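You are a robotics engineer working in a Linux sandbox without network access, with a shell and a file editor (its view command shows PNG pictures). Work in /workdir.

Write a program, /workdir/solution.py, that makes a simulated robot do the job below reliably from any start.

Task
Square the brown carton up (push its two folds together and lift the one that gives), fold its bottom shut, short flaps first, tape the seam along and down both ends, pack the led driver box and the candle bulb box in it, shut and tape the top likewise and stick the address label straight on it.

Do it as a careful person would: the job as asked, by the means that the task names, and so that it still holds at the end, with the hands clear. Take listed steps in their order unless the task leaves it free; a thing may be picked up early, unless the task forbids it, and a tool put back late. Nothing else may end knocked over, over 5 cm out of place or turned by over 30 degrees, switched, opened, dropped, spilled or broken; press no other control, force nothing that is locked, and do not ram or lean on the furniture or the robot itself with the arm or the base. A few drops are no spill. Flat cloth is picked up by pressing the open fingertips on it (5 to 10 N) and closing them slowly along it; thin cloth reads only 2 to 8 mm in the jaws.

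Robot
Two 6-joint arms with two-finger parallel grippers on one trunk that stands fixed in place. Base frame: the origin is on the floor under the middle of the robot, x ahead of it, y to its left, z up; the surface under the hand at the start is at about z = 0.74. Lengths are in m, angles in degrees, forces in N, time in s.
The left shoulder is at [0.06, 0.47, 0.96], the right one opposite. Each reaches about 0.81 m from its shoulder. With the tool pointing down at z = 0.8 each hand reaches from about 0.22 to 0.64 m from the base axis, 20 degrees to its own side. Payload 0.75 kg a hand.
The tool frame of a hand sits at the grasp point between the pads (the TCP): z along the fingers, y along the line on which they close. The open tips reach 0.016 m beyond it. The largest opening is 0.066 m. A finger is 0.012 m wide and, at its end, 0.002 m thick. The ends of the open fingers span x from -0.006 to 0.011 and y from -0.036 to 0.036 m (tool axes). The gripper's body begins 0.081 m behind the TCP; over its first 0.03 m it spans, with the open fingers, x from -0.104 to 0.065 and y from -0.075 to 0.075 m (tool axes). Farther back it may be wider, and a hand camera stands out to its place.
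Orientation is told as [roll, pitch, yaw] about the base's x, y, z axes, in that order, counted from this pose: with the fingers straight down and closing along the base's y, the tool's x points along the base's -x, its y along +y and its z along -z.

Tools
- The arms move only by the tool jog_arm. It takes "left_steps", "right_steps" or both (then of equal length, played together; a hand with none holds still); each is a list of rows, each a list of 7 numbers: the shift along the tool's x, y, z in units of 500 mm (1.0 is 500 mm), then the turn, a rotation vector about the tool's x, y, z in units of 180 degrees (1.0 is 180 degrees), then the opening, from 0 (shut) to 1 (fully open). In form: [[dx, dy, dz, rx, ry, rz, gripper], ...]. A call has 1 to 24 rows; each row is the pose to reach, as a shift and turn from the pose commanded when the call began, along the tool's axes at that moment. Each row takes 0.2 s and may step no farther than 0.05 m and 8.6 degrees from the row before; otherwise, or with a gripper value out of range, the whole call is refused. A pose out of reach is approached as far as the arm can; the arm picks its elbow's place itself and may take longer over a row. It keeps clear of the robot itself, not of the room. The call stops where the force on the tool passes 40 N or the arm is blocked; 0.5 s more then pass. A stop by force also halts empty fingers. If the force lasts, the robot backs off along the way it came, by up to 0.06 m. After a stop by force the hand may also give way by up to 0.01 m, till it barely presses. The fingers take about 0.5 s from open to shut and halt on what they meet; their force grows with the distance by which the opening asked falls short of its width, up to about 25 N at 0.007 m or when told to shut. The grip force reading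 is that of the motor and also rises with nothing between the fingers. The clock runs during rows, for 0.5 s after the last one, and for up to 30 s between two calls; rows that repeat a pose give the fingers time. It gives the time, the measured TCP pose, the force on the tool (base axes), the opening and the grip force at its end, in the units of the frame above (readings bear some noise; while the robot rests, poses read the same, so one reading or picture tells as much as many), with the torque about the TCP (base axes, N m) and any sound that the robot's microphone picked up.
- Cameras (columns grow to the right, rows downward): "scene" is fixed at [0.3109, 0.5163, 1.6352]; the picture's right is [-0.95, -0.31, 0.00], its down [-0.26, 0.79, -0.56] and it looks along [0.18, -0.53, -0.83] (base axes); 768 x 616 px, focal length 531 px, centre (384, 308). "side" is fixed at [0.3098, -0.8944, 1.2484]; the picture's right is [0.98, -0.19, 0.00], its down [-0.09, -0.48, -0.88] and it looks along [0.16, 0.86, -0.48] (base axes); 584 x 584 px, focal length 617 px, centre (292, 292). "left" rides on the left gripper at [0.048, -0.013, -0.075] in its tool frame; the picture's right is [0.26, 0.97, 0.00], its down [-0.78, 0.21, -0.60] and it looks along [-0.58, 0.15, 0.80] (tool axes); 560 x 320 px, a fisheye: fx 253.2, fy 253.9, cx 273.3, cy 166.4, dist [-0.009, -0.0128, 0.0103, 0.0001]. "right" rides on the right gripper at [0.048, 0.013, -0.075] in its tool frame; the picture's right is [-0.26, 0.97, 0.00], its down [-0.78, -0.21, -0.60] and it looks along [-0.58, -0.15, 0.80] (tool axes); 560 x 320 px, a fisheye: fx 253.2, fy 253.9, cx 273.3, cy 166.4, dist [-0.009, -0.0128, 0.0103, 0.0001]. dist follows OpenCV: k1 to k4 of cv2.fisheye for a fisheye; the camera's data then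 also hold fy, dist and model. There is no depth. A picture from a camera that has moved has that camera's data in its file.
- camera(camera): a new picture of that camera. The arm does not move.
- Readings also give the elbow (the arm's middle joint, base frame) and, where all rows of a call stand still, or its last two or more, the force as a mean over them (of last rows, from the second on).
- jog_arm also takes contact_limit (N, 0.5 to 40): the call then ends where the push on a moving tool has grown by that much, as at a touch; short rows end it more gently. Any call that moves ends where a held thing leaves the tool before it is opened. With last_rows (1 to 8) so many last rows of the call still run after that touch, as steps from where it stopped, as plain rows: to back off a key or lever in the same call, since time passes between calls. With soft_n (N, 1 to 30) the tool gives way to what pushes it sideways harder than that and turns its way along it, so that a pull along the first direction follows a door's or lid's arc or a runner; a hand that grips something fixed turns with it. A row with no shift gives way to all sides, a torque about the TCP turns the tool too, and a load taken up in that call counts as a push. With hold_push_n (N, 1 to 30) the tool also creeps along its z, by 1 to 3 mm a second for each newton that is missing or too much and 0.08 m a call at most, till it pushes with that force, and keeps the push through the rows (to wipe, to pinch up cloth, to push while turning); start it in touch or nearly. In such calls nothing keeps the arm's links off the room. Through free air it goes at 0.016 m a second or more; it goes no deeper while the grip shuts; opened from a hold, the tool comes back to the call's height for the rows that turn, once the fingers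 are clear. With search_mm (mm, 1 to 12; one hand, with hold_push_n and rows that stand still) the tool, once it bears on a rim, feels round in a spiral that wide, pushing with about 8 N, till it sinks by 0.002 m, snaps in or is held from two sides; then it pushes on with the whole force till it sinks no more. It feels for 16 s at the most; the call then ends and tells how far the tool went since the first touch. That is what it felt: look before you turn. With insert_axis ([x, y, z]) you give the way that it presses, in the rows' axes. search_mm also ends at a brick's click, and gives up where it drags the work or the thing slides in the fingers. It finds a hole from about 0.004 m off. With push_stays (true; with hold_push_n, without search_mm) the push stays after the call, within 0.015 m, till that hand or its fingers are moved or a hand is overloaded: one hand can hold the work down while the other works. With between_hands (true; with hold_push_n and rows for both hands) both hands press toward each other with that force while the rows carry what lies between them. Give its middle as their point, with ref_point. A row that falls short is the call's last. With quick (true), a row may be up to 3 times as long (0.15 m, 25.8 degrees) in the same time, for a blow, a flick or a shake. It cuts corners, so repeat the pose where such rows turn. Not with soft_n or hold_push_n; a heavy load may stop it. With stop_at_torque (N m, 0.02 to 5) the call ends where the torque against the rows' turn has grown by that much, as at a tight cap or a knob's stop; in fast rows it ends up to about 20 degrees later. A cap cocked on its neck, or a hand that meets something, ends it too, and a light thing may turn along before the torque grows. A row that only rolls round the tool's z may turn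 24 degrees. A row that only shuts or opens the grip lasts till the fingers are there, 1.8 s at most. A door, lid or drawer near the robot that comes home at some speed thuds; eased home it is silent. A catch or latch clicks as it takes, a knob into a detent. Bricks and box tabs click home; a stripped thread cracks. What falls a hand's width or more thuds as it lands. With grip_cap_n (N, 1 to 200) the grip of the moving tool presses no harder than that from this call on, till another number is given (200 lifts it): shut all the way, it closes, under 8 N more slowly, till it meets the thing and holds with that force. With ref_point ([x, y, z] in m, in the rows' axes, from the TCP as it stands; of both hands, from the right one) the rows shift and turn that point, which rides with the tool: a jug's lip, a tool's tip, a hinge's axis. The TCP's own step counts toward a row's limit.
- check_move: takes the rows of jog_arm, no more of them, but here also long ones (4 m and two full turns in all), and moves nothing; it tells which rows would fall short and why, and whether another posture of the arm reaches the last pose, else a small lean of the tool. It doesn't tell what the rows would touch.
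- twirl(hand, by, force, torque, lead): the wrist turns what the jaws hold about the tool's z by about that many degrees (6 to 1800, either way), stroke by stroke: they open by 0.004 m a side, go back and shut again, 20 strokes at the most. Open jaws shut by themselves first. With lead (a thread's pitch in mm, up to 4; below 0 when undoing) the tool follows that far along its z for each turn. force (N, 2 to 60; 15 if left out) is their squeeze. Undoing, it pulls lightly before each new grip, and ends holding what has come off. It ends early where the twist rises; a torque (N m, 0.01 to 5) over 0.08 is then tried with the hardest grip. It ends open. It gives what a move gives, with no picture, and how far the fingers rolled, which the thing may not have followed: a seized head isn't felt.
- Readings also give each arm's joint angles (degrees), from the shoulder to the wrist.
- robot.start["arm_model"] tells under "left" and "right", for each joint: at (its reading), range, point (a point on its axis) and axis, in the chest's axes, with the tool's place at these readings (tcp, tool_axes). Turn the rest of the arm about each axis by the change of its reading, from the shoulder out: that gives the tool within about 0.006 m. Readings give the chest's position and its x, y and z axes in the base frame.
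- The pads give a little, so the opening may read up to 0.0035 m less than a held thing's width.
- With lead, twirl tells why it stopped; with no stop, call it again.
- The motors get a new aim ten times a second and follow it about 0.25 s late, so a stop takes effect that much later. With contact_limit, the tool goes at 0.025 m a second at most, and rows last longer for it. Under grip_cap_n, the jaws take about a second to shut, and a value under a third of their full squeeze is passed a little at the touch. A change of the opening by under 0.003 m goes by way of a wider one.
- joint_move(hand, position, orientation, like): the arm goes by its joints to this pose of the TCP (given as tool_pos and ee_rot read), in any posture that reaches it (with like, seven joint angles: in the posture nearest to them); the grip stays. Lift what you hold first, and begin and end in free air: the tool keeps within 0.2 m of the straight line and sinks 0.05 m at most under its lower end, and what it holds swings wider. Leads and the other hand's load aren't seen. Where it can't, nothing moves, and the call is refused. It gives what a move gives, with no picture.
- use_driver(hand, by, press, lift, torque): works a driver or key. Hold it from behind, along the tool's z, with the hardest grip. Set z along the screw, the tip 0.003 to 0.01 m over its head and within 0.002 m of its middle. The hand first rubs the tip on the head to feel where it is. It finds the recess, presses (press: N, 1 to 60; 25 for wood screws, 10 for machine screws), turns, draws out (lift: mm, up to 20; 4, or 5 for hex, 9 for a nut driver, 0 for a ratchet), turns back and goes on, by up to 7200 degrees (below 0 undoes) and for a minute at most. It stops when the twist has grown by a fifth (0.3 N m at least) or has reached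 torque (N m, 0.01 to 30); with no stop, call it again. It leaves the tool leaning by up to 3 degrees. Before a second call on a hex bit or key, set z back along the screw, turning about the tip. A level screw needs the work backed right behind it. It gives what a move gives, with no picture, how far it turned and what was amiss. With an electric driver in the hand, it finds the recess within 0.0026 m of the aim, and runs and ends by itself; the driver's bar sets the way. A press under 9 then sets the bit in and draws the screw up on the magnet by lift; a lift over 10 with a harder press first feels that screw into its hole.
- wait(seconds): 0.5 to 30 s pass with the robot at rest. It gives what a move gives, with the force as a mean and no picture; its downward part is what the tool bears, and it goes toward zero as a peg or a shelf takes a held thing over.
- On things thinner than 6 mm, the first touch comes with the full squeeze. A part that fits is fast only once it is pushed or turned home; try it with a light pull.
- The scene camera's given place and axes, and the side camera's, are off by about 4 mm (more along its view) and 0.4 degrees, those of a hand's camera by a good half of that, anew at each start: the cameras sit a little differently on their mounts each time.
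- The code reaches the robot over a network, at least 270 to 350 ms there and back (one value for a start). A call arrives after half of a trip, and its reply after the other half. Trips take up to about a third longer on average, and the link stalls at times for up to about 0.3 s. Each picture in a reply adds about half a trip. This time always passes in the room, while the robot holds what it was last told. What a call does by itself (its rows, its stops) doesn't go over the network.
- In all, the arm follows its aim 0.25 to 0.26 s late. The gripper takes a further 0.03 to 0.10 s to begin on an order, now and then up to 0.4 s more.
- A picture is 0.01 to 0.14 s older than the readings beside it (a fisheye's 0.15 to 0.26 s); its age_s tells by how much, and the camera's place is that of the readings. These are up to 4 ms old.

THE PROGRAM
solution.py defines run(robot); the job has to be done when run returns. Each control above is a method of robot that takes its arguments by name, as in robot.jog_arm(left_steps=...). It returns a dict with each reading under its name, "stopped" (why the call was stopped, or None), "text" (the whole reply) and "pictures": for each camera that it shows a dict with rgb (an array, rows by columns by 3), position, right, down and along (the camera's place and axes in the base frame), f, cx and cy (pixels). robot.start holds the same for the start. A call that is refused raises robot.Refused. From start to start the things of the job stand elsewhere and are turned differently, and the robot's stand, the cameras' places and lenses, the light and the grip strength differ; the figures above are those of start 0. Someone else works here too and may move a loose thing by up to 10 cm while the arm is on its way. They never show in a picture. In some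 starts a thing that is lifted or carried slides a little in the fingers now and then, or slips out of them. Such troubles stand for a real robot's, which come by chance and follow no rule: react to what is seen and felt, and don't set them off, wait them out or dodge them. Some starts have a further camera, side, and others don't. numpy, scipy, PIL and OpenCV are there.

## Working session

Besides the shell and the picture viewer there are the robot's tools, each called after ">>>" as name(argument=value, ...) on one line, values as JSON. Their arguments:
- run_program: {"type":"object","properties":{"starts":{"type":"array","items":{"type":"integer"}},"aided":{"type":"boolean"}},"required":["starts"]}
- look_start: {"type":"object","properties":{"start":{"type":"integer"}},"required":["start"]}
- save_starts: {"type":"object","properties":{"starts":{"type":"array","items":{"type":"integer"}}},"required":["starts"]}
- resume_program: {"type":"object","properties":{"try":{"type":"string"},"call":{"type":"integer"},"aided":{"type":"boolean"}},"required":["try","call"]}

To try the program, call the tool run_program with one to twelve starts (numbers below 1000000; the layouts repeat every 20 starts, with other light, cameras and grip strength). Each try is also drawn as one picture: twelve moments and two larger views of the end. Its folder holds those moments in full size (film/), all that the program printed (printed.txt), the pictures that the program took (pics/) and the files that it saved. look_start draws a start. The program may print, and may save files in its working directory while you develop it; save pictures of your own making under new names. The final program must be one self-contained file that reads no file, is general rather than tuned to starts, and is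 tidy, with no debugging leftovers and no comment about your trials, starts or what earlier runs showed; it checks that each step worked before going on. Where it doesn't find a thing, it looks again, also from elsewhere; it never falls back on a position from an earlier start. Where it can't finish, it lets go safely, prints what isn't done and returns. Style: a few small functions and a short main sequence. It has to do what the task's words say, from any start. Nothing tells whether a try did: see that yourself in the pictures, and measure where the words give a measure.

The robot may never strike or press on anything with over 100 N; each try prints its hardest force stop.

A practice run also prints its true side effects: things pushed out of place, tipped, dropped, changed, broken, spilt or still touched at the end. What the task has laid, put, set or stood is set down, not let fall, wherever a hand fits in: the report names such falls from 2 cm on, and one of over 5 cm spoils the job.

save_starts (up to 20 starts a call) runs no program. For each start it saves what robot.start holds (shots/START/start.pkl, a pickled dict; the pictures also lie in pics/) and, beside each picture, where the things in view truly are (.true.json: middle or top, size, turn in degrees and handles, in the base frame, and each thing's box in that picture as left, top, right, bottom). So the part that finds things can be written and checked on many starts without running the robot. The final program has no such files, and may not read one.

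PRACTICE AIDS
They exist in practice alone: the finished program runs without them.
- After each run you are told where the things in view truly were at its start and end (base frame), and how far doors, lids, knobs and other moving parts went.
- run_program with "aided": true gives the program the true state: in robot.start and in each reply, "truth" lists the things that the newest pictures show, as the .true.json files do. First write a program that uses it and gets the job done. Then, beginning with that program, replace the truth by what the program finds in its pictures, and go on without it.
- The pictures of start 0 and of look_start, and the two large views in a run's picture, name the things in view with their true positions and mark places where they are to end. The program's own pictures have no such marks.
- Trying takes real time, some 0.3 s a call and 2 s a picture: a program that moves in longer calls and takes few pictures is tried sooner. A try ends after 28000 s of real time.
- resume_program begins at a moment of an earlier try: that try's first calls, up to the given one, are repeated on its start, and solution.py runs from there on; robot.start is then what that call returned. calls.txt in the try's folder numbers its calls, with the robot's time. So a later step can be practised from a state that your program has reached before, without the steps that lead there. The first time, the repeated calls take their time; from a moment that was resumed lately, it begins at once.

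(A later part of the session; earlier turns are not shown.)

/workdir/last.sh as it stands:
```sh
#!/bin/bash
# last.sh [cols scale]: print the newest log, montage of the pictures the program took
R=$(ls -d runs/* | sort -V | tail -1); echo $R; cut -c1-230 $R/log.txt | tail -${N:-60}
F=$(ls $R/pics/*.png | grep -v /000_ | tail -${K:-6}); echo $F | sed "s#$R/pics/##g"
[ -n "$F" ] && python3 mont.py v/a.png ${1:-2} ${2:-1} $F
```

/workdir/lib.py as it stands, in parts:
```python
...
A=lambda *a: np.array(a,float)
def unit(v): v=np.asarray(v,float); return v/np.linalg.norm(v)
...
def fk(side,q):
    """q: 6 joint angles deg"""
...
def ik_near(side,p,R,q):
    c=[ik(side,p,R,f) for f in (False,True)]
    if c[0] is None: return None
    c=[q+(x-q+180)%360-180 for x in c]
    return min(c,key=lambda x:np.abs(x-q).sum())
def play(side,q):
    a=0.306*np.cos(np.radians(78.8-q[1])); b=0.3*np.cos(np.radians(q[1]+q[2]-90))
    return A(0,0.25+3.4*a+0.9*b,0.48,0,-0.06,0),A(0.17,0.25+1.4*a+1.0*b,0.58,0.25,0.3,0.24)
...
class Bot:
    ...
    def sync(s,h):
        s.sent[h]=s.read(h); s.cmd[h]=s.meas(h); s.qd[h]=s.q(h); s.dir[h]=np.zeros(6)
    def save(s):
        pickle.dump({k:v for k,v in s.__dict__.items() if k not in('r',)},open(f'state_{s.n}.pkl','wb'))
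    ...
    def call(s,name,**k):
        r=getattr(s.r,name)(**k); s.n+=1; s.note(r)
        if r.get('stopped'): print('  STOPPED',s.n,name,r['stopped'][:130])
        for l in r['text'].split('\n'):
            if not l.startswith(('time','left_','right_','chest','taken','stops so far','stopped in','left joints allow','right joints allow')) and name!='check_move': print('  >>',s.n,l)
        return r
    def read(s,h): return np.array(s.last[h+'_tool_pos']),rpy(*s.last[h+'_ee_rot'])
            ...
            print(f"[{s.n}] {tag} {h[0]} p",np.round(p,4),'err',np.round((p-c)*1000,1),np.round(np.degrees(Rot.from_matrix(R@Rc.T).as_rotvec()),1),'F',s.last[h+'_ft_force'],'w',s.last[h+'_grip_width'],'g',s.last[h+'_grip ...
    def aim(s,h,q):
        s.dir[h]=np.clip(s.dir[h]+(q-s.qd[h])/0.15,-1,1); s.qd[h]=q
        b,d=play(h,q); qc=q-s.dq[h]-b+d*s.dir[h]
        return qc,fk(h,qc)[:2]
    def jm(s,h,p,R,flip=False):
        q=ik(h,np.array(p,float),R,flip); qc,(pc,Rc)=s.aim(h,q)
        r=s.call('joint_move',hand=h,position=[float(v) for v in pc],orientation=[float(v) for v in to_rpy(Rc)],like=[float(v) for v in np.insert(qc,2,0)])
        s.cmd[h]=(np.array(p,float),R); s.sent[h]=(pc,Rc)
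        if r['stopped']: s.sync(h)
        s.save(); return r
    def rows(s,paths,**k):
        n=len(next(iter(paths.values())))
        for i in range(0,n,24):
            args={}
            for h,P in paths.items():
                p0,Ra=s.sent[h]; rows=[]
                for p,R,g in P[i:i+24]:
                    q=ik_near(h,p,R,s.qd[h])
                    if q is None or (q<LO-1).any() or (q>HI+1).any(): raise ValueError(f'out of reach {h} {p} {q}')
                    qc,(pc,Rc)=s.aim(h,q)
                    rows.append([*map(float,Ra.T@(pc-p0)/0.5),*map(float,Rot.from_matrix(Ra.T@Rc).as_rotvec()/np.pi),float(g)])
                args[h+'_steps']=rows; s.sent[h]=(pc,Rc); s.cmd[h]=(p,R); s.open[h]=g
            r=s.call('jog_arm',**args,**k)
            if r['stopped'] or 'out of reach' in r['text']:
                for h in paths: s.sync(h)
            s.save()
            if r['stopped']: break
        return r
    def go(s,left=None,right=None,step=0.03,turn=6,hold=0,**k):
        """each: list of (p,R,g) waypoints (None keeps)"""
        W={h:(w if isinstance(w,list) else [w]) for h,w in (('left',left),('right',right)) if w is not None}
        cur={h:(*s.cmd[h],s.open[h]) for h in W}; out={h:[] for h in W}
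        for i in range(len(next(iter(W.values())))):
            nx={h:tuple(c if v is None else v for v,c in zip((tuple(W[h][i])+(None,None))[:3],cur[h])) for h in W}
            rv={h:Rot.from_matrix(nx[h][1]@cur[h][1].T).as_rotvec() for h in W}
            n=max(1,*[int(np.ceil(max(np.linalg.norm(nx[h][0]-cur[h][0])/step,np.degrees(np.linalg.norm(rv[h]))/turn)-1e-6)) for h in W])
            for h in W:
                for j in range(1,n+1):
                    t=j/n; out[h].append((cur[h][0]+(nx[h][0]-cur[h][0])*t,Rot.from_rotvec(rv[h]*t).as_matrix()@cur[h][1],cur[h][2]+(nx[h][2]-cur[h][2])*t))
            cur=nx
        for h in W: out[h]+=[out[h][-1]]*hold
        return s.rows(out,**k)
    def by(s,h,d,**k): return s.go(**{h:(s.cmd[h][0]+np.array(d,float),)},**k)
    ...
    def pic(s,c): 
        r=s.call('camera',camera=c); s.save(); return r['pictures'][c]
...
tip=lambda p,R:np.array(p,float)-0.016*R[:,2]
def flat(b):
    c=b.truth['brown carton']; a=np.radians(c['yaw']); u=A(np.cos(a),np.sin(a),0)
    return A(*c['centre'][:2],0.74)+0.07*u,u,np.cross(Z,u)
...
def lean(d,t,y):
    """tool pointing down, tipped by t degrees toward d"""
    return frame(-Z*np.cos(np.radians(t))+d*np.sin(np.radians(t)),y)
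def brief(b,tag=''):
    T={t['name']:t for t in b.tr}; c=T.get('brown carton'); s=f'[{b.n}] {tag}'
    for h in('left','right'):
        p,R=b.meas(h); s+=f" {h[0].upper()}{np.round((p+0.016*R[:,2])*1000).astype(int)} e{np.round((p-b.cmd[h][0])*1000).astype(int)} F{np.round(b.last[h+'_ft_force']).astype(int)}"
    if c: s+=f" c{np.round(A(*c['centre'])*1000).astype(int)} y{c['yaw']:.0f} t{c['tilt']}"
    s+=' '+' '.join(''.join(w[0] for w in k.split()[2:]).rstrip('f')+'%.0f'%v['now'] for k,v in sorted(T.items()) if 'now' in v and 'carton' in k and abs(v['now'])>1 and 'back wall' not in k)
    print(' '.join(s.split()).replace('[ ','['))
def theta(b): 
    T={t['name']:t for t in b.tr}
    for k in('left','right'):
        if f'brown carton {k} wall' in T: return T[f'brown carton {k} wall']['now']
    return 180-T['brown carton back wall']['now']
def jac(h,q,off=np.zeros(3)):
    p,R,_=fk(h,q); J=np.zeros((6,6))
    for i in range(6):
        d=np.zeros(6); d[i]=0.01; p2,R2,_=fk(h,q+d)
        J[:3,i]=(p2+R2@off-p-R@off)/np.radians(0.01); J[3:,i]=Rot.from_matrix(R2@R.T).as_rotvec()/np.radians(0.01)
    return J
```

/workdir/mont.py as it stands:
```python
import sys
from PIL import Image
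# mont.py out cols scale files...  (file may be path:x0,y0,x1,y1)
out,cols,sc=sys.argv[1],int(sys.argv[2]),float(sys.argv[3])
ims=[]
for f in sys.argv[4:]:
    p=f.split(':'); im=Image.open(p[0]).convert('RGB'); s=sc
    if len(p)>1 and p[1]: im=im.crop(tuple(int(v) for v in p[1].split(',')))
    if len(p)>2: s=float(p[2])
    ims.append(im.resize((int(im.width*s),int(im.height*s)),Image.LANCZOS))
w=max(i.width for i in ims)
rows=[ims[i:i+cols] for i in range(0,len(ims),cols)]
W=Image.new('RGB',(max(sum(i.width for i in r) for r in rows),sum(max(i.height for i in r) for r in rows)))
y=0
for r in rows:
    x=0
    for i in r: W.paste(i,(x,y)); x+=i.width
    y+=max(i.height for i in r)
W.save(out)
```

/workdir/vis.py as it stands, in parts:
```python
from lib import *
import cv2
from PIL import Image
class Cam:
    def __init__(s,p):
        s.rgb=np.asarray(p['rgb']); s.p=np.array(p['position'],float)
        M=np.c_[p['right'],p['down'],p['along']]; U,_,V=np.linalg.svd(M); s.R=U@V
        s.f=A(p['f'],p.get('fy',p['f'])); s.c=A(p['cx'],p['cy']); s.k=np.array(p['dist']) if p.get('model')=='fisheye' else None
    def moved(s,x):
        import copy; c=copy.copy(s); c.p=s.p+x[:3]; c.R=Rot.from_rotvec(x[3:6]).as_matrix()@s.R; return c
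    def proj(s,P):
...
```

View /workdir/v/a.png

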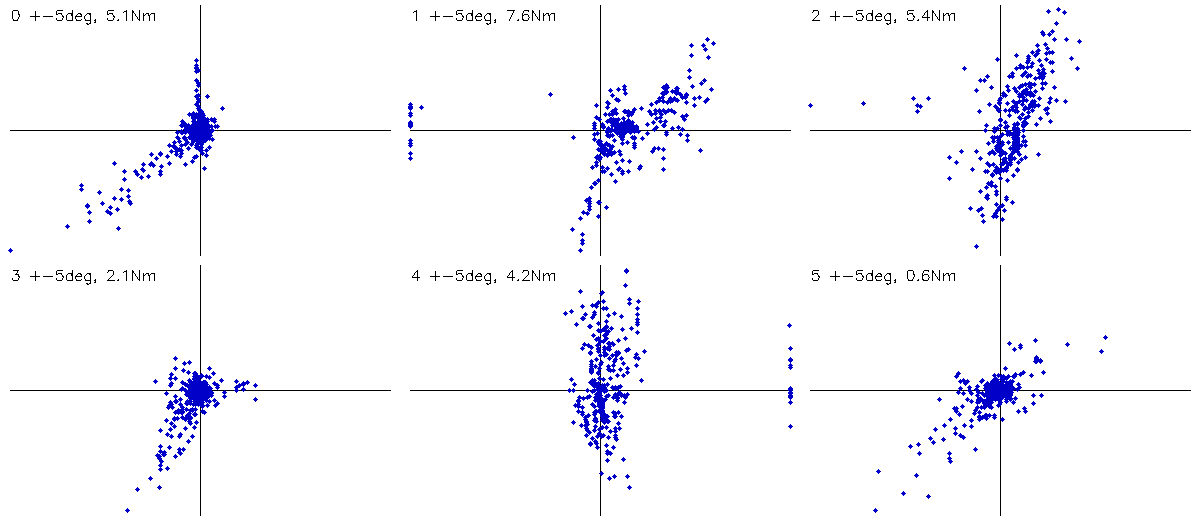

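```bash
cd /workdir && cat > an5.py <<'E'
from lib import *
import glob
D=[]
for f in glob.glob('runs/*/state_*.pkl'):
    s=pickle.load(open(f,'rb'))
    if not isinstance(s,dict) or 'sent' not in s: continue
    for h in('left','right'):
        L=s['last']; j=np.delete(np.array(L[h+'_joint angles']),2)
        qc=ik_near(h,*s['sent'][h],j)
        if qc is None or abs(j[4])<15 or np.abs(qc-j)[1:].max()>4 or np.abs(qc-j).max()<0.06: continue
        J=jac(h,j); F=A(*L[h+'_ft_force']); T=A(*L[h+'_ft_torque']); z=fk(h,j)[1][:,2]
        D.append(np.r_[np.radians(j-qc),J[:3].T@F,J[3:].T@T,J[3:].T@np.cross(z,F),j])
D=np.unique(np.array(D).round(5),axis=0); print(len(D))
for i in range(6):
    q=D[:,24:]; a=0.306*np.cos(np.radians(78.8-q[:,1])); b=0.3*np.cos(np.radians(q[:,1]+q[:,2]-90)); c=np.cos(np.radians(q[:,1]+q[:,2]+q[:,4]-90))
    M=np.c_[D[:,6+i],D[:,12+i],D[:,18+i],np.ones(len(D)),a,b,c]; y=np.degrees(D[:,i])
    r=least_squares(lambda c:M@c-y,np.zeros(7),loss='soft_l1',f_scale=0.1); e=M@r.x-y
    print(i,r.x.round(3),'res',np.median(abs(e)).round(3),np.median(abs(y-np.median(y))).round(3),'K',57.3/r.x[:2])
E
python3 an5.py
```

```text
424
0 [ 0.648 -0.214 -0.146  0.004 -0.175  0.166 -0.04 ] res 0.108 0.104 K [  88.3837 -268.0287]
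1 [ 0.318  0.148 -0.081  0.142  2.933  1.093 -0.047] res 0.136 0.343 K [179.9305 387.669 ]
2 [ 0.311  0.224 -0.041  0.221 -0.209  0.866  0.074] res 0.138 0.24 K [184.5111 256.0146]
3 [293.287   1.248 -58.459   0.115   0.091  -0.759   0.014] res 0.109 0.119 K [ 0.1954 45.8973]
4 [-2.182  1.115  0.445 -0.413  0.562  1.333  0.243] res 0.116 0.135 K [-26.2624  51.4062]
5 [ 0.     4.197 63.27   0.002 -0.763  0.498 -0.035] res 0.159 0.233 K [    inf 13.6526]/workdir/an5.py:18: RuntimeWarning: divide by zero encountered in divide
  print(i,r.x.round(3),'res',np.median(abs(e)).round(3),np.median(abs(y-np.median(y))).round(3),'K',57.3/r.x[:2])
```

```bash
cd /workdir && python3 - <<'E'
s=open('an5.py').read()
s=s.replace("M=np.c_[D[:,6+i],D[:,12+i],D[:,18+i],np.ones","M=np.c_[D[:,6+i]+D[:,12+i]-0.2*D[:,18+i],np.ones").replace("np.zeros(7)","np.zeros(5)").replace("r.x[:2]","r.x[:1]")
s+='''
import cv2
W=np.full((520,1200,3),255,np.uint8)
for i in range(6):
    x,y=np.degrees(D[:,i]),D[:,6+i]+D[:,12+i]-0.2*D[:,18+i]; ox,oy=(i%3)*400+200,(i//3)*260+130; sy=120/np.abs(y).max()
    cv2.line(W,(ox-190,oy),(ox+190,oy),(0,0,0)); cv2.line(W,(ox,oy-125),(ox,oy+125),(0,0,0)); cv2.putText(W,f'{i} +-5deg, {np.abs(y).max():.1f}Nm',(ox-190,oy-110),0,0.5,(0,0,0))
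    for a,c in zip(x,y): cv2.circle(W,(int(ox+np.clip(a,-5,5)*38),int(oy-c*sy)),2,(200,0,0),-1)
cv2.imwrite('v/a.png',W)
'''
open('an5.py','w').write(s)
E
python3 an5.py; python3 - <<'E'
import sys; sys.path.insert(0,'/workdir')
from lib import *
for f in ['023_start10/state_%d'%n for n in (37,40,42,44,46)]+['012_start10/state_%d'%n for n in (46,49,52,53,55,56)]:
    s=pickle.load(open(f'/workdir/runs/{f}.pkl','rb')); L=s['last']
    for h in('left','right'):
        j=np.delete(np.array(L[h+'_joint angles']),2); qc=ik_near(h,*s['sent'][h],j)
        print(f[-14:],h[0],(j-qc).round(2),L[h+'_ft_force'],L[h+'_ft_torque'])
E
```

```text
424
0 [ 0.694 -0.083 -0.161  0.479 -0.077] res 0.117 0.104 K [82.5243]
1 [ 0.35   0.122  2.817  1.202 -0.009] res 0.15 0.343 K [163.7099]
2 [0.376 0.194 0.095 0.773 0.097] res 0.13 0.24 K [152.4042]
3 [ 1.298  0.009 -0.287 -0.283  0.14 ] res 0.101 0.119 K [44.1398]
4 [ 1.06  -0.499  0.796  1.564  0.224] res 0.137 0.135 K [54.0484]
5 [ 4.197  0.002 -0.763  0.498 -0.035] res 0.159 0.233 K [13.6526]
art10/state_37 l [-0.32  1.73  0.72 -0.11  0.14 -0.14] [-0.9, 2.0, -5.1] [-0.22, 0.13, -0.03]
art10/state_37 r [-0.07  0.33  0.75 -0.25  0.11  0.06] [-7.6, -6.9, 1.3] [0.17, -0.08, -0.06]
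art10/state_40 l [-1.03  0.85  0.61 -0.27  0.12 -0.33] [-2.6, 4.8, 1.5] [-0.1, 0.13, -0.2]
art10/state_40 r [-0.8   2.63  0.19 -0.25  0.41 -0.37] [4.1, -0.1, -5.4] [0.15, -0.12, 0.05]
art10/state_42 l [-1.64  0.07  0.91 -0.1  -0.01 -0.33] [-4.8, 8.6, 9.2] [-0.1, 0.2, -0.28]
art10/state_42 r [-1.22  0.3   1.37 -0.25 -0.18 -0.79] [-4.5, -7.9, 2.0] [-0.06, 0.18, 0.01]
art10/state_44 l [-2.24 -0.09  1.02 -0.31 -0.04 -0.55] [-9.1, 10.0, 10.6] [-0.17, 0.21, -0.28]
art10/state_44 r [-1.84  0.49  1.49 -0.65 -0.19 -1.21] [-7.6, -14.9, 1.6] [0.12, -0.07, 0.09]
art10/state_46 l [-2.97 -0.19  1.14 -0.54 -0.11 -0.59] [-8.5, 14.3, 11.5] [-0.13, 0.23, -0.33]
art10/state_46 r [-2.43  0.44  1.69 -1.05  0.07 -1.7 ] [-8.6, -16.8, 2.2] [0.08, -0.06, 0.2]
art10/state_46 l [-1.49  0.29  0.85 -1.13  0.25 -1.34] [-8.1, 9.7, 4.5] [0.11, -0.35, -0.27]
art10/state_46 r [-1.89  2.48 -0.19 -1.03  0.4  -0.1 ] [8.3, -0.1, -5.3] [-0.01, 0.06, 0.06]
art10/state_49 l [-0.85  1.69  0.21 -0.76 -0.14 -0.47] [8.2, -1.8, -3.9] [0.12, 0.13, -0.18]
art10/state_49 r [-1.03  2.22  0.01 -0.88 -0.07 -0.35] [9.1, 3.1, -4.6] [0.0, -0.24, 0.07]
art10/state_52 l [-1.35  1.59  0.41 -0.76 -0.14 -1.07] [4.5, 2.6, -2.6] [0.04, -0.11, -0.1]
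art10/state_52 r [-3.48  1.84  1.16 -1.06  0.25 -2.36] [0.3, -10.6, -2.2] [0.04, 0.0, 0.3]
art10/state_53 l [-2.15  1.49  0.51 -0.96 -0.14 -0.97] [4.9, 7.8, -4.5] [0.06, -0.1, 0.01]
art10/state_53 r [-5.11  0.06  1.2  -1.92  0.67 -3.21] [-8.2, -20.8, 5.1] [0.0, 0.14, 0.47]
art10/state_55 l [-2.25  1.49  0.61 -0.86 -0.14 -0.97] [4.0, 5.8, -2.4] [-0.32, 0.01, -0.27]
art10/state_55 r [-1.51  0.09  1.39 -0.52 -0.04 -0.09] [-8.9, -14.3, 1.4] [0.06, -0.01, 0.01]
art10/state_56 l [-2.35  0.59  0.61 -0.56 -0.14 -1.17] [-0.1, 9.4, 7.1] [-1.08, 0.15, -0.34]
art10/state_56 r [-3.12  0.25  0.99 -0.94  0.7  -2.16] [-10.6, -19.1, 2.2] [-0.05, 0.0, 0.29]
```

```bash
cd /workdir && python3 - <<'E'
s=open('lib.py').read()
s=s.replace("""    def aim(s,h,q):
        s.dir[h]""","""    def aim(s,h,q,F=None):
        s.dir[h]""")
s=s.replace("""b,d=play(h,q); qc=q-s.dq[h]-b+d*s.dir[h]
""","""b,d=play(h,q); qc=q-s.dq[h]-b+d*s.dir[h]
        for f,off in s.mem.get('load_'+h,[])+([] if F is None else [(F,s.mem.get('at_'+h,0.016*Z))]): qc=qc+np.degrees(jac(h,q,off)[:3].T@f/KQ)
""")
s=s.replace("OFFS={","KQ=A(80,200,200,44,54,13.6)\nOFFS={")
s=s.replace("for p,R,g in P[i:i+24]:","for p,R,g,*F in P[i:i+24]:\n                    F=F[0] if F else s.force(h); s.mem['F'+h]=F")
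s=s.replace("qc,(pc,Rc)=s.aim(h,q)\n                    rows","qc,(pc,Rc)=s.aim(h,q,F)\n                    rows")
s=s.replace("    def save(s):","    def force(s,h): return s.mem.get('F'+h,np.zeros(3))\n    def save(s):")
s=s.replace("s.dir[h]=np.zeros(6)\n","s.dir[h]=np.zeros(6); s.mem['F'+h]=np.zeros(3)\n")
s=s.replace("cur={h:(*s.cmd[h],s.open[h]) for h in W}","cur={h:(*s.cmd[h],s.open[h],s.force(h)) for h in W}")
s=s.replace("+(None,None))[:3]","+(None,None,None))[:4]")
s=s.replace("np.degrees(np.linalg.norm(rv[h]))/turn)","np.degrees(np.linalg.norm(rv[h]))/turn,np.linalg.norm(nx[h][3]-cur[h][3])/2.5)")
s=s.replace("cur[h][2]+(nx[h][2]-cur[h][2])*t))","cur[h][2]+(nx[h][2]-cur[h][2])*t,cur[h][3]+(nx[h][3]-cur[h][3])*t))")
open('lib.py','w').write(s)
E
cat > exp.py <<'E'
def main(robot):
    b=Bot(robot,'/workdir/runs/011_start10/state_31.pkl')
    o,u,v=flat(b)
    Rl=lean(u,42,-u); Rr=lean(-u,32,-v)
    L=o-0.171*u+0.003*Z; Rt=o+0.171*u
    b.by('left',0.05*Z)
    b.jm('left',tip(L-0.02*u+0.05*Z,Rl),Rl); b.jm('right',tip(Rt+0.02*u+0.08*Z,Rr),Rr)
    b.go(left=(tip(L-0.012*u+0.008*Z,Rl),None,0),right=(tip(Rt+0.015*u+0.012*Z,Rr),None,1),step=0.02)
    b.go(left=(tip(L-0.008*u-0.002*Z,Rl),),right=(tip(Rt+0.010*u+0.003*Z,Rr),),step=0.005); brief(b,'table')
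    b.go(left=(tip(L,Rl),None,None,3*u),right=(tip(Rt+0.002*u+0.004*Z,Rr),None,None,-3*u),step=0.005); brief(b,'touch')
    for a in (3,12,22):
        d=u*np.cos(np.radians(a))+Z*np.sin(np.radians(a))
        for F in (5,9,12,15,18,5):
            b.go(left=(None,None,None,F*u),right=(tip(L+0.344*d,Rr),None,None,-F*d),step=0.01); brief(b,f'a{a} F{F}')
            if theta(b)>10: break
        if theta(b)>10: break
    b.pic('left'); b.pic('side')
E
python3 dry.py
```

```text
 ok
```

>>> resume_program(try="011_start10", call=31, aided=true)

```text
start 10: the program ran to its end; ended at 80 s after 13 calls; force stops 0; side effects: order is still touched; order right is still touched; order back is still touched; order left is still touched; picture: runs/025_start10/film.png
truly, at the start (base frame, m): brown carton middle [0.378, 0.083, 0.742], turned 9.0 degrees; led driver box middle [0.314, -0.302, 0.76], turned 55.0 degrees; brown carton inside top [0.385, 0.039, 0.813], turned 9.0 degrees; candle bulb box middle [0.453, -0.313, 0.76], turned 69.0 degrees; address label middle [0.622, -0.304, 0.815], turned -84.0 degrees; brown carton left bottom flap middle [0.362, -0.003, 0.748], turned to 0.0 degrees (shut 90.0, open 0.0); brown carton left wall middle [0.348, 0.078, 0.748], turned to 2.0 degrees (shut 90.0, open 0.0); brown carton front bottom flap middle [0.392, -0.002, 0.742], turned to 0.0 degrees (shut 90.0, open 0.0); brown carton left top flap middle [0.335, 0.16, 0.748], turned to 0.0 degrees (shut 90.0, open 0.0); brown carton front top flap middle [0.364, 0.168, 0.742], turned to 0.0 degrees (shut 90.0, open 0.0); label feeder middle [0.648, -0.301, 0.777], turned -84.0 degrees; brown carton back wall middle [0.516, 0.106, 0.751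], turned to 178.0 degrees (shut 90.0, open 0.0); brown carton back bottom flap middle [0.53, 0.021, 0.751], turned to 0.0 degrees (shut 90.0, open 0.0); brown carton back top flap middle [0.502, 0.191, 0.751], turned to 0.0 degrees (shut 90.0, open 0.0); brown carton right bottom flap middle [0.559, 0.03, 0.744], turned to -0.0 degrees (shut 90.0, open 0.0); brown carton right top flap middle [0.532, 0.192, 0.744], turned to -0.0 degrees (shut 90.0, open 0.0)
truly, at the end (base frame, m): brown carton middle [0.436, 0.118, 0.743], turned -88.0 degrees; led driver box middle [0.314, -0.302, 0.76], turned 55.0 degrees; brown carton inside top [0.392, 0.115, 0.815], turned -88.0 degrees; candle bulb box middle [0.453, -0.313, 0.76], turned 69.0 degrees; address label middle [0.622, -0.304, 0.815], turned -84.0 degrees; brown carton left wall middle [0.435, 0.149, 0.76], turned to 10.2 degrees (shut 90.0, open 0.0); brown carton right wall middle [0.442, -0.052, 0.754], turned to 10.2 degrees (shut 90.0, open 0.0); brown carton back wall middle [0.441, -0.02, 0.77], turned to 169.8 degrees (shut 90.0, open 0.0); brown carton left top flap middle [0.518, 0.152, 0.76], turned to 0.0 degrees (shut 90.0, open 0.0); brown carton right top flap middle [0.525, -0.049, 0.754], turned to -0.0 degrees (shut 90.0, open 0.0); brown carton right bottom flap middle [0.36, -0.055, 0.753], turned to -0.0 degrees (shut 90.0, open 0.0); brown carton left bottom flap middle [0.353, 0.146, 0.759], turned to 0.0 degrees (shut 90.0, open 0.0); brown carton back top flap middle [0.527, -0.017, 0.77], turned to 0.5 degrees (shut 90.0, open 0.0); brown carton back bottom flap middle [0.355, -0.023, 0.77], turned to 0.2 degrees (shut 90.0, open 0.0); brown carton front bottom flap middle [0.35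, 0.115, 0.743], turned to 0.3 degrees (shut 90.0, open 0.0); label feeder middle [0.648, -0.301, 0.777], turned -84.0 degrees
truly, parts that move: brown carton left bottom flap turns from 90 (shut) to 0 (open) degrees: 0 at the start, 0 to 0 on the way, 0 at the end; brown carton left wall turns from 90 (shut) to 0 (open) degrees: 2 at the start, 2 to 10.2 on the way, 10.2 at the end; brown carton front bottom flap turns from 90 (shut) to 0 (open) degrees: 0 at the start, 0 to 0.3 on the way, 0.3 at the end; brown carton left top flap turns from 90 (shut) to 0 (open) degrees: 0 at the start, 0 to 0 on the way, 0 at the end; brown carton front top flap turns from 90 (shut) to 0 (open) degrees: 0 at the start, 0 to 0.1 on the way, 0.1 at the end; brown carton back wall turns from 90 (shut) to 0 (open) degrees: 178 at the start, 169.8 to 178 on the way, 169.8 at the end; brown carton back bottom flap turns from 90 (shut) to 0 (open) degrees: 0 at the start, 0 to 0.2 on the way, 0.2 at the end; brown carton back top flap turns from 90 (shut) to 0 (open) degrees: 0 at the start, 0 to 0.5 on the way, 0.5 at the end
```

```bash
cd /workdir && K=2 ./last.sh 2 0.9
```

```text
runs/025_start10
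[36] table L[434 228 743] e[3 0 2] F[-6 2 4] R[446 -131 747] e[3 1 4] F[-6 -3 4] c[434 119 742] y-88 t0 lw2 rw2
[37] touch L[434 221 745] e[4 1 2] F[-4 6 1] R[447 -124 747] e[4 0 3] F[-6 -8 2] c[435 119 742] y-88 t0 lw2 rw2
[38] a3 F5 L[434 221 745] e[4 1 2] F[-1 6 0] R[446 -124 763] e[4 0 2] F[7 -1 -5] c[436 119 747] y-88 t3 lw2 rw2
[39] a3 F9 L[435 220 746] e[4 0 2] F[-4 10 0] R[444 -124 763] e[2 -1 2] F[3 -8 -4] c[436 118 745] y-88 t1 lw5 rw5
[40] a3 F12 L[435 220 746] e[4 0 3] F[-4 13 0] R[444 -123 764] e[2 0 3] F[4 -11 -3] c[436 118 743] y-88 t0 lw9 rw9
[41] a3 F15 L[436 219 747] e[5 -1 4] F[-2 17 -1] R[445 -124 764] e[2 0 3] F[5 -13 -4] c[436 118 743] y-88 t1 lw10 rw10
[42] a3 F18 L[435 219 747] e[5 -1 4] F[-4 20 0] R[445 -123 765] e[3 0 4] F[9 -14 -2] c[436 118 743] y-88 t1 lw10 rw10
058_left.png 059_side.png
```

```bash
cd /workdir && cat > exp.py <<'E'
def main(robot):
    b=Bot(robot,'/workdir/runs/025_start10/state_40.pkl')
    o,u,v=flat(b); L=b.cmd['left'][0]+0.016*b.cmd['left'][1][:,2]; H=L+0.201*u; H[2]=0.7437
    def pose(th,F,s=None):
        a=np.radians(th); w=u*np.cos(a)+Z*np.sin(a); n=u*np.sin(a)-Z*np.cos(a)
        s=s or np.interp(th,[10,40,80],[0.142,0.138,0.128]); R=lean(-u,np.interp(th,[10,80],[32,50]),-v)
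        P=H+s*w+np.interp(th,[10,60],[0.008,0.006])*n; d=unit(P-L)
        return (None,None,None,F*u),(tip(P,R),R,None,-F*u)
    for ths,F in (((15,20),8),((25,30,35,40),5),((45,50,55,60),4),((65,70,75,80),4),((85,90),3),((95,),3)):
        W=[pose(t,F) for t in ths]; b.go(left=[w[0] for w in W],right=[w[1] for w in W],step=0.012); brief(b,f'th{ths[-1]}')
    b.pic('side')
    for ths,F in (((90,85,80),1),((75,70),0),((65,60),0),((55,50),0),((45,40,35),0)):
        W=[pose(t,F,0.128) for t in ths]; b.go(left=[w[0] for w in W],right=[w[1] for w in W],step=0.012); brief(b,f'th{ths[-1]}')
    b.call('wait',seconds=10); brief(b)
    b.pic('side')
E
python3 dry.py
```

```text
 ok
```

>>> resume_program(try="025_start10", call=40, aided=true)

```text
start 10: the program ran to its end; ended at 105 s after 14 calls; force stops 0; side effects: order right is still touched; order back is still touched; order left is still touched; picture: runs/026_start10/film.png
truly, at the start (base frame, m): brown carton middle [0.378, 0.083, 0.742], turned 9.0 degrees; led driver box middle [0.314, -0.302, 0.76], turned 55.0 degrees; brown carton inside top [0.385, 0.039, 0.813], turned 9.0 degrees; candle bulb box middle [0.453, -0.313, 0.76], turned 69.0 degrees; address label middle [0.622, -0.304, 0.815], turned -84.0 degrees; brown carton left bottom flap middle [0.362, -0.003, 0.748], turned to 0.0 degrees (shut 90.0, open 0.0); brown carton left wall middle [0.348, 0.078, 0.748], turned to 2.0 degrees (shut 90.0, open 0.0); brown carton front bottom flap middle [0.392, -0.002, 0.742], turned to 0.0 degrees (shut 90.0, open 0.0); brown carton left top flap middle [0.335, 0.16, 0.748], turned to 0.0 degrees (shut 90.0, open 0.0); brown carton front top flap middle [0.364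, 0.168, 0.742], turned to 0.0 degrees (shut 90.0, open 0.0); label feeder middle [0.648, -0.301, 0.777], turned -84.0 degrees; brown carton back wall middle [0.516, 0.106, 0.751], turned to 178.0 degrees (shut 90.0, open 0.0); brown carton back bottom flap middle [0.53, 0.021, 0.751], turned to 0.0 degrees (shut 90.0, open 0.0); brown carton back top flap middle [0.502, 0.191, 0.751], turned to 0.0 degrees (shut 90.0, open 0.0); brown carton right bottom flap middle [0.559, 0.03, 0.744], turned to -0.0 degrees (shut 90.0, open 0.0); brown carton right top flap middle [0.532, 0.192, 0.744], turned to -0.0 degrees (shut 90.0, open 0.0)
truly, at the end (base frame, m): brown carton middle [0.442, 0.123, 0.742], turned -88.0 degrees; led driver box middle [0.314, -0.302, 0.76], turned 55.0 degrees; brown carton inside top [0.397, 0.121, 0.814], turned -88.0 degrees; candle bulb box middle [0.453, -0.313, 0.76], turned 69.0 degrees; address label middle [0.622, -0.304, 0.815], turned -84.0 degrees; brown carton left wall middle [0.441, 0.163, 0.78], turned to 29.7 degrees (shut 90.0, open 0.0); brown carton right wall middle [0.447, -0.039, 0.776], turned to 29.7 degrees (shut 90.0, open 0.0); brown carton left top flap middle [0.523, 0.165, 0.78], turned to 0.0 degrees (shut 90.0, open 0.0); brown carton back wall middle [0.446, 0.001, 0.815], turned to 150.3 degrees (shut 90.0, open 0.0); brown carton left bottom flap middle [0.358, 0.16, 0.78], turned to 0.0 degrees (shut 90.0, open 0.0); brown carton right top flap middle [0.529, -0.036, 0.776], turned to -0.0 degrees (shut 90.0, open 0.0); brown carton right bottom flap middle [0.364, -0.041, 0.776], turned to -0.0 degrees (shut 90.0, open 0.0); brown carton front top flap middle [0.528, 0.126, 0.742], turned to 0.1 degrees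 (shut 90.0, open 0.0); brown carton back top flap middle [0.532, 0.004, 0.815], turned to 0.5 degrees (shut 90.0, open 0.0); brown carton back bottom flap middle [0.359, -0.002, 0.815], turned to 0.2 degrees (shut 90.0, open 0.0); brown carton front bottom flap middle [0.356, 0.12, 0.742], turned to 0.6 degrees (shut 90.0, open 0.0)
truly, parts that move: brown carton left bottom flap turns from 90 (shut) to 0 (open) degrees: 0 at the start, 0 to 0 on the way, 0 at the end; brown carton left wall turns from 90 (shut) to 0 (open) degrees: 2 at the start, 2 to 96.7 on the way, 29.7 at the end; brown carton front bottom flap turns from 90 (shut) to 0 (open) degrees: 0 at the start, 0 to 0.6 on the way, 0.6 at the end; brown carton left top flap turns from 90 (shut) to 0 (open) degrees: 0 at the start, 0 to 0 on the way, 0 at the end; brown carton front top flap turns from 90 (shut) to 0 (open) degrees: 0 at the start, 0 to 0.1 on the way, 0.1 at the end; brown carton back wall turns from 90 (shut) to 0 (open) degrees: 178 at the start, 83.3 to 178 on the way, 150.3 at the end; brown carton back bottom flap turns from 90 (shut) to 0 (open) degrees: 0 at the start, 0 to 0.2 on the way, 0.2 at the end; brown carton back top flap turns from 90 (shut) to 0 (open) degrees: 0 at the start, 0 to 0.5 on the way, 0.5 at the end
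```

```bash
cd /workdir && K=2 ./last.sh 2 0.9
```

```text
runs/026_start10
[41] th20 L[435 222 745] e[5 2 2] F[-6 12 0] R[444 -118 786] e[2 -3 1] F[8 -6 -4] c[436 120 747] y-88 t2 lw12 rw12
[42] th40 L[439 225 745] e[8 5 2] F[-2 8 0] R[449 -97 831] e[8 -6 4] F[2 -6 -3] c[439 123 748] y-88 t3 lw30 rw30
[43] th60 L[437 222 745] e[6 2 2] F[-2 6 -1] R[445 -53 866] e[5 0 10] F[-6 -9 6] c[437 118 743] y-88 t1 lw62 rw62
[44] th80 L[436 222 745] e[6 2 2] F[-2 5 -2] R[443 -5 883] e[4 3 14] F[-4 -8 8] c[437 118 743] y-88 t1 lw84 rw84
[45] th90 L[437 222 745] e[6 2 2] F[-2 5 0] R[441 18 885] e[3 4 13] F[-5 -8 8] c[437 117 744] y-88 t1 lw93 rw93
[46] th95 L[442 227 746] e[11 7 3] F[2 8 -1] R[443 25 884] e[5 1 12] F[-8 -13 9] c[439 117 744] y-89 t1 lw97 rw97
[48] th80 L[436 221 745] e[5 1 2] F[-3 2 0] R[442 -9 883] e[3 0 14] F[6 4 3] c[437 116 743] y-88 t1 lw82 rw82
[49] th70 L[437 220 746] e[6 0 3] F[0 2 -1] R[443 -31 876] e[4 -1 14] F[4 1 6] c[437 116 743] y-89 t0 lw73 rw73
[50] th60 L[437 220 746] e[6 0 3] F[1 3 0] R[444 -52 867] e[4 -2 15] F[3 -2 8] c[438 116 742] y-89 t0 lw63 rw63
[51] th50 L[439 223 745] e[8 3 2] F[0 4 0] R[449 -74 850] e[8 -6 12] F[2 -4 6] c[440 119 742] y-88 t0 lw51 rw51
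[52] th35 L[440 225 745] e[9 5 2] F[2 3 0] R[451 -101 813] e[9 -11 2] F[2 -4 6] c[442 122 742] y-88 t0 lw31 rw31
[53] L[441 225 745] e[10 6 2] F[0 4 -1] R[450 -102 810] e[8 -13 -1] F[-1 -5 5] c[442 123 742] y-88 t0 lw30 rw30
064_side.png 073_side.png
```

```bash
cd /workdir && cat > exp.py <<'E'
def main(robot):
    b=Bot(robot,'/workdir/runs/026_start10/state_45.pkl')
    o,u,v=flat(b); L=b.cmd['left'][0]+0.016*b.cmd['left'][1][:,2]; H=L+0.201*u; H[2]=0.7437
    R=b.cmd['right'][1]
    def pose(th,s=0.140,off=0.006):
        a=np.radians(th); w=u*np.cos(a)+Z*np.sin(a); n=u*np.sin(a)-Z*np.cos(a)
        return (tip(H+s*w+off*n,R),R,None,0*u)
    b.go(left=(None,None,None,0*u),right=pose(92),step=0.005); brief(b)
    for th in (85,80,75,70,65,60,55,50,45,40):
        b.go(right=pose(th,0.141,0.006+max(0,85-th)*0.0002),step=0.005); brief(b,f'th{th}')
        if theta(b)>th+12: break
    b.by('right',0.04*u); brief(b)
    b.call('wait',seconds=10); brief(b)
E
python3 dry.py
```

```text
 ok
```

>>> resume_program(try="026_start10", call=45, aided=true)

```text
start 10: the program ran to its end; ended at 113 s after 13 calls; force stops 0; side effects: order left is still touched; picture: runs/027_start10/film.png
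truly, at the start (base frame, m): brown carton middle [0.378, 0.083, 0.742], turned 9.0 degrees; led driver box middle [0.314, -0.302, 0.76], turned 55.0 degrees; brown carton inside top [0.385, 0.039, 0.813], turned 9.0 degrees; candle bulb box middle [0.453, -0.313, 0.76], turned 69.0 degrees; address label middle [0.622, -0.304, 0.815], turned -84.0 degrees; brown carton left bottom flap middle [0.362, -0.003, 0.748], turned to 0.0 degrees (shut 90.0, open 0.0); brown carton left wall middle [0.348, 0.078, 0.748], turned to 2.0 degrees (shut 90.0, open 0.0); brown carton front bottom flap middle [0.392, -0.002, 0.742], turned to 0.0 degrees (shut 90.0, open 0.0); brown carton left top flap middle [0.335, 0.16, 0.748], turned to 0.0 degrees (shut 90.0, open 0.0); brown carton front top flap middle [0.364, 0.168, 0.742], turned to 0.0 degrees (shut 90.0, open 0.0); label feeder middle [0.648, -0.301, 0.777], turned -84.0 degrees; brown carton back wall middle [0.516, 0.106, 0.751], turned to 178.0 degrees (shut 90.0, open 0.0); brown carton back bottom flap middle [0.53, 0.021, 0.751], turned to 0.0 degrees (shut 90.0, open 0.0); brown carton back top flap middle [0.502, 0.191, 0.751], turned to 0.0 degrees (shut 90.0, open 0.0); brown carton right bottom flap middle [0.559, 0.03, 0.744], turned to -0.0 degrees (shut 90.0, open 0.0); brown carton right top flap middle [0.532, 0.192, 0.744], turned to -0.0 degrees (shut 90.0, open 0.0)
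truly, at the end (base frame, m): brown carton middle [0.436, 0.116, 0.743], turned -89.0 degrees; led driver box middle [0.314, -0.302, 0.76], turned 55.0 degrees; brown carton inside top [0.391, 0.114, 0.814], turned -89.0 degrees; candle bulb box middle [0.453, -0.313, 0.76], turned 69.0 degrees; address label middle [0.622, -0.304, 0.815], turned -84.0 degrees; brown carton left wall middle [0.435, 0.161, 0.789], turned to 37.1 degrees (shut 90.0, open 0.0); brown carton left top flap middle [0.517, 0.163, 0.789], turned to 0.0 degrees (shut 90.0, open 0.0); brown carton left bottom flap middle [0.352, 0.159, 0.789], turned to 0.0 degrees (shut 90.0, open 0.0); brown carton right wall middle [0.439, -0.041, 0.784], turned to 37.1 degrees (shut 90.0, open 0.0); brown carton front bottom flap middle [0.349, 0.114, 0.743], turned to 0.7 degrees (shut 90.0, open 0.0); brown carton right bottom flap middle [0.357, -0.043, 0.784], turned to -0.0 degrees (shut 90.0, open 0.0); brown carton right top flap middle [0.522, -0.039, 0.784], turned to -0.0 degrees (shut 90.0, open 0.0); brown carton back wall middle [0.438, 0.004, 0.83], turned to 142.9 degrees (shut 90.0, open 0.0); brown carton back bottom flap middle [0.352, 0.002, 0.83], turned to 0.2 degrees (shut 90.0, open 0.0); brown carton back top flap middle [0.524, 0.006, 0.83], turned to 0.4 degrees (shut 90.0, open 0.0); label feeder middle [0.648, -0.301, 0.777], turned -84.0 degrees
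truly, parts that move: brown carton left bottom flap turns from 90 (shut) to 0 (open) degrees: 0 at the start, 0 to 0 on the way, 0 at the end; brown carton left wall turns from 90 (shut) to 0 (open) degrees: 2 at the start, 2 to 93.1 on the way, 37.1 at the end; brown carton front bottom flap turns from 90 (shut) to 0 (open) degrees: 0 at the start, 0 to 0.7 on the way, 0.7 at the end; brown carton left top flap turns from 90 (shut) to 0 (open) degrees: 0 at the start, 0 to 0 on the way, 0 at the end; brown carton front top flap turns from 90 (shut) to 0 (open) degrees: 0 at the start, 0 to 0 on the way, 0 at the end; brown carton back wall turns from 90 (shut) to 0 (open) degrees: 178 at the start, 86.9 to 178 on the way, 142.9 at the end; brown carton back bottom flap turns from 90 (shut) to 0 (open) degrees: 0 at the start, 0 to 0.2 on the way, 0.2 at the end; brown carton back top flap turns from 90 (shut) to 0 (open) degrees: 0 at the start, 0 to 0.5 on the way, 0.4 at the end
```

```bash
cd /workdir && K=2 ./last.sh 2 0.9 2>/dev/null
```

```text
runs/027_start10
[46] L[437 221 745] e[6 1 2] F[1 1 -1] R[440 16 886] e[3 -2 2] F[0 0 -4] c[438 116 744] y-88 t1 lw93 rw93
[47] th85 L[437 221 745] e[6 1 2] F[0 1 0] R[440 -3 883] e[2 -4 0] F[8 6 -4] c[437 116 743] y-89 t1 lw85 rw85
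[48] th80 L[437 221 745] e[6 1 2] F[1 1 -1] R[441 -16 881] e[3 -4 0] F[9 6 -3] c[436 116 743] y-89 t1 lw79 rw79
[49] th75 L[437 221 745] e[6 1 2] F[1 1 -3] R[441 -28 878] e[2 -3 0] F[8 5 -4] c[436 116 743] y-89 t1 lw74 rw74
[50] th70 L[437 221 745] e[6 1 2] F[1 1 -2] R[441 -41 873] e[2 -3 -1] F[8 5 -3] c[436 116 743] y-89 t1 lw68 rw68
[51] th65 L[437 220 745] e[6 0 2] F[1 2 -1] R[440 -52 868] e[0 -3 0] F[9 4 -5] c[436 116 743] y-89 t1 lw63 rw63
[52] th60 L[437 220 745] e[6 0 2] F[1 1 -1] R[440 -63 861] e[0 -2 0] F[8 4 -4] c[436 116 743] y-89 t0 lw58 rw58
[53] th55 L[437 220 746] e[6 0 3] F[1 1 -1] R[441 -73 855] e[0 -1 2] F[3 2 0] c[436 116 742] y-89 t0 lw53 rw53
[54] th50 L[437 219 746] e[6 -1 3] F[0 1 0] R[442 -84 843] e[1 -2 0] F[0 0 3] c[436 116 742] y-89 t0 lw47 rw47
[55] th45 L[437 219 746] e[6 -1 3] F[0 1 -1] R[441 -92 834] e[0 -1 1] F[2 1 3] c[436 116 742] y-89 t0 lw42 rw42
[56] th40 L[437 219 746] e[6 -1 3] F[1 0 -1] R[441 -99 825] e[0 -1 2] F[2 1 3] c[436 116 742] y-89 t0 lw37 rw37
[57] L[437 219 746] e[6 -1 3] F[1 0 0] R[442 -138 824] e[-1 0 1] F[6 3 -4] c[436 116 742] y-89 t0 lw37 rw37
[58] L[436 219 746] e[6 -1 3] F[0 0 0] R[441 -138 825] e[-2 0 2] F[4 2 -3] c[436 116 743] y-89 t0 lw37 rw37
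```

```bash
cd /workdir && cat > exp.py <<'E'
def main(robot):
    b=Bot(robot,'/workdir/runs/026_start10/state_45.pkl')
    o,u,v=flat(b); L=b.cmd['left'][0]+0.016*b.cmd['left'][1][:,2]; H=L+0.201*u; H[2]=0.7437
    R=b.cmd['right'][1]
    def pose(th,s=0.140,off=0.006):
        a=np.radians(th); w=u*np.cos(a)+Z*np.sin(a); n=u*np.sin(a)-Z*np.cos(a)
        return (tip(H+s*w+off*n,R),R,None,0*u)
    b.go(left=(None,None,None,0*u),right=pose(92),step=0.005); brief(b)
    for i in range(3): b.call('wait',seconds=30); brief(b)
    for th in (85,80,75,70,65,60,55,50,45,40):
        b.go(right=pose(th,0.141,0.006+max(0,85-th)*0.0002),step=0.005); brief(b,f'th{th}')
        if theta(b)>th+8: break
    b.by('right',0.04*u); brief(b)
    b.call('wait',seconds=30); brief(b)
E
python3 dry.py
```

```text
 ok
```

>>> resume_program(try="026_start10", call=45, aided=true)

```text
start 10: the program ran to its end; ended at 226 s after 16 calls; force stops 0; side effects: order left is still touched; picture: runs/028_start10/film.png
truly, at the start (base frame, m): brown carton middle [0.378, 0.083, 0.742], turned 9.0 degrees; led driver box middle [0.314, -0.302, 0.76], turned 55.0 degrees; brown carton inside top [0.385, 0.039, 0.813], turned 9.0 degrees; candle bulb box middle [0.453, -0.313, 0.76], turned 69.0 degrees; address label middle [0.622, -0.304, 0.815], turned -84.0 degrees; brown carton left bottom flap middle [0.362, -0.003, 0.748], turned to 0.0 degrees (shut 90.0, open 0.0); brown carton left wall middle [0.348, 0.078, 0.748], turned to 2.0 degrees (shut 90.0, open 0.0); brown carton front bottom flap middle [0.392, -0.002, 0.742], turned to 0.0 degrees (shut 90.0, open 0.0); brown carton left top flap middle [0.335, 0.16, 0.748], turned to 0.0 degrees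 (shut 90.0, open 0.0); brown carton front top flap middle [0.364, 0.168, 0.742], turned to 0.0 degrees (shut 90.0, open 0.0); label feeder middle [0.648, -0.301, 0.777], turned -84.0 degrees; brown carton back wall middle [0.516, 0.106, 0.751], turned to 178.0 degrees (shut 90.0, open 0.0); brown carton back bottom flap middle [0.53, 0.021, 0.751], turned to 0.0 degrees (shut 90.0, open 0.0); brown carton back top flap middle [0.502, 0.191, 0.751], turned to 0.0 degrees (shut 90.0, open 0.0); brown carton right bottom flap middle [0.559, 0.03, 0.744], turned to -0.0 degrees (shut 90.0, open 0.0); brown carton right top flap middle [0.532, 0.192, 0.744], turned to -0.0 degrees (shut 90.0, open 0.0)
truly, at the end (base frame, m): brown carton middle [0.436, 0.116, 0.743], turned -89.0 degrees; led driver box middle [0.314, -0.302, 0.76], turned 55.0 degrees; brown carton inside top [0.392, 0.114, 0.815], turned -89.0 degrees; candle bulb box middle [0.453, -0.313, 0.76], turned 69.0 degrees; address label middle [0.622, -0.304, 0.815], turned -84.0 degrees; brown carton left wall middle [0.435, 0.159, 0.787], turned to 34.8 degrees (shut 90.0, open 0.0); brown carton left top flap middle [0.518, 0.161, 0.787], turned to 0.0 degrees (shut 90.0, open 0.0); brown carton left bottom flap middle [0.353, 0.157, 0.787], turned to 0.0 degrees (shut 90.0, open 0.0); brown carton right wall middle [0.44, -0.043, 0.781], turned to 34.8 degrees (shut 90.0, open 0.0); brown carton front top flap middle [0.523, 0.118, 0.743], turned to 0.1 degrees (shut 90.0, open 0.0); brown carton right bottom flap middle [0.358, -0.045, 0.781], turned to -0.0 degrees (shut 90.0, open 0.0); brown carton front bottom flap middle [0.35, 0.113, 0.743], turned to 0.7 degrees (shut 90.0, open 0.0); brown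 carton right top flap middle [0.523, -0.041, 0.781], turned to -0.0 degrees (shut 90.0, open 0.0); brown carton back wall middle [0.439, 0.0, 0.825], turned to 145.2 degrees (shut 90.0, open 0.0); brown carton back bottom flap middle [0.353, -0.002, 0.825], turned to 0.2 degrees (shut 90.0, open 0.0); brown carton back top flap middle [0.526, 0.002, 0.825], turned to 0.4 degrees (shut 90.0, open 0.0)
truly, parts that move: brown carton left bottom flap turns from 90 (shut) to 0 (open) degrees: 0 at the start, 0 to 0 on the way, 0 at the end; brown carton left wall turns from 90 (shut) to 0 (open) degrees: 2 at the start, 2 to 93.1 on the way, 34.8 at the end; brown carton front bottom flap turns from 90 (shut) to 0 (open) degrees: 0 at the start, 0 to 0.7 on the way, 0.7 at the end; brown carton left top flap turns from 90 (shut) to 0 (open) degrees: 0 at the start, 0 to 0 on the way, 0 at the end; brown carton front top flap turns from 90 (shut) to 0 (open) degrees: 0 at the start, 0 to 0.1 on the way, 0.1 at the end; brown carton back wall turns from 90 (shut) to 0 (open) degrees: 178 at the start, 86.9 to 178 on the way, 145.2 at the end; brown carton back bottom flap turns from 90 (shut) to 0 (open) degrees: 0 at the start, 0 to 0.2 on the way, 0.2 at the end; brown carton back top flap turns from 90 (shut) to 0 (open) degrees: 0 at the start, 0 to 0.5 on the way, 0.4 at the end
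```

```bash
cd /workdir && K=2 ./last.sh 2 0.9 2>/dev/null
```

```text
runs/028_start10
[46] L[437 221 745] e[7 1 2] F[1 2 -1] R[441 16 886] e[3 -2 3] F[0 -1 -4] c[438 116 745] y-88 t1 lw92 rw92
[47] L[438 222 746] e[7 2 3] F[0 2 -1] R[442 18 895] e[4 0 11] F[2 0 -1] c[438 117 749] y-88 t2 lw90 rw90
[48] L[438 222 746] e[7 2 3] F[0 2 -1] R[441 18 897] e[4 0 13] F[0 -1 0] c[438 117 750] y-89 t2 lw90 rw90
[49] L[438 222 746] e[7 2 3] F[0 2 0] R[441 18 898] e[4 0 15] F[0 -2 -1] c[438 117 750] y-89 t3 lw90 rw90
[50] th85 L[438 221 746] e[7 1 3] F[0 2 -1] R[441 -3 884] e[3 -4 1] F[8 5 -3] c[437 116 743] y-89 t1 lw85 rw85
[51] th80 L[437 220 746] e[6 1 3] F[0 2 0] R[440 -16 882] e[2 -4 1] F[9 6 -3] c[436 116 743] y-89 t1 lw79 rw79
[52] th75 L[437 220 746] e[7 0 3] F[0 2 -1] R[441 -27 879] e[2 -2 1] F[7 5 -2] c[436 116 743] y-89 t1 lw74 rw74
[53] th70 L[437 220 746] e[7 0 3] F[0 2 -1] R[441 -40 875] e[1 -2 2] F[8 5 -3] c[436 116 743] y-89 t1 lw69 rw69
[54] th65 L[437 220 746] e[6 0 3] F[-1 2 -1] R[441 -52 869] e[1 -3 2] F[8 4 -3] c[436 116 743] y-89 t1 lw63 rw63
[55] th60 L[437 220 746] e[6 0 3] F[1 2 -1] R[442 -63 863] e[1 -2 2] F[8 5 -3] c[436 116 743] y-89 t1 lw58 rw58
[56] th55 L[437 220 746] e[6 0 3] F[0 1 0] R[441 -73 856] e[1 -1 3] F[4 2 1] c[436 116 743] y-89 t0 lw53 rw53
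[57] th50 L[437 220 746] e[7 0 3] F[0 2 0] R[443 -84 845] e[2 -3 2] F[0 -1 4] c[437 116 743] y-89 t0 lw46 rw46
[58] th45 L[437 220 746] e[7 0 3] F[0 1 -1] R[443 -93 835] e[2 -3 2] F[3 -1 3] c[437 117 742] y-89 t0 lw41 rw41
[59] th40 L[437 220 746] e[7 0 3] F[1 1 0] R[443 -101 824] e[2 -3 2] F[1 -1 4] c[437 117 743] y-89 t1 lw35 rw35
[60] L[437 219 746] e[6 -1 3] F[0 1 0] R[442 -138 824] e[-1 0 1] F[6 2 -5] c[436 117 743] y-89 t1 lw35 rw35
[61] L[437 218 747] e[6 -1 4] F[1 0 0] R[441 -138 827] e[-2 0 4] F[0 1 -3] c[436 116 743] y-89 t1 lw35 rw35
```

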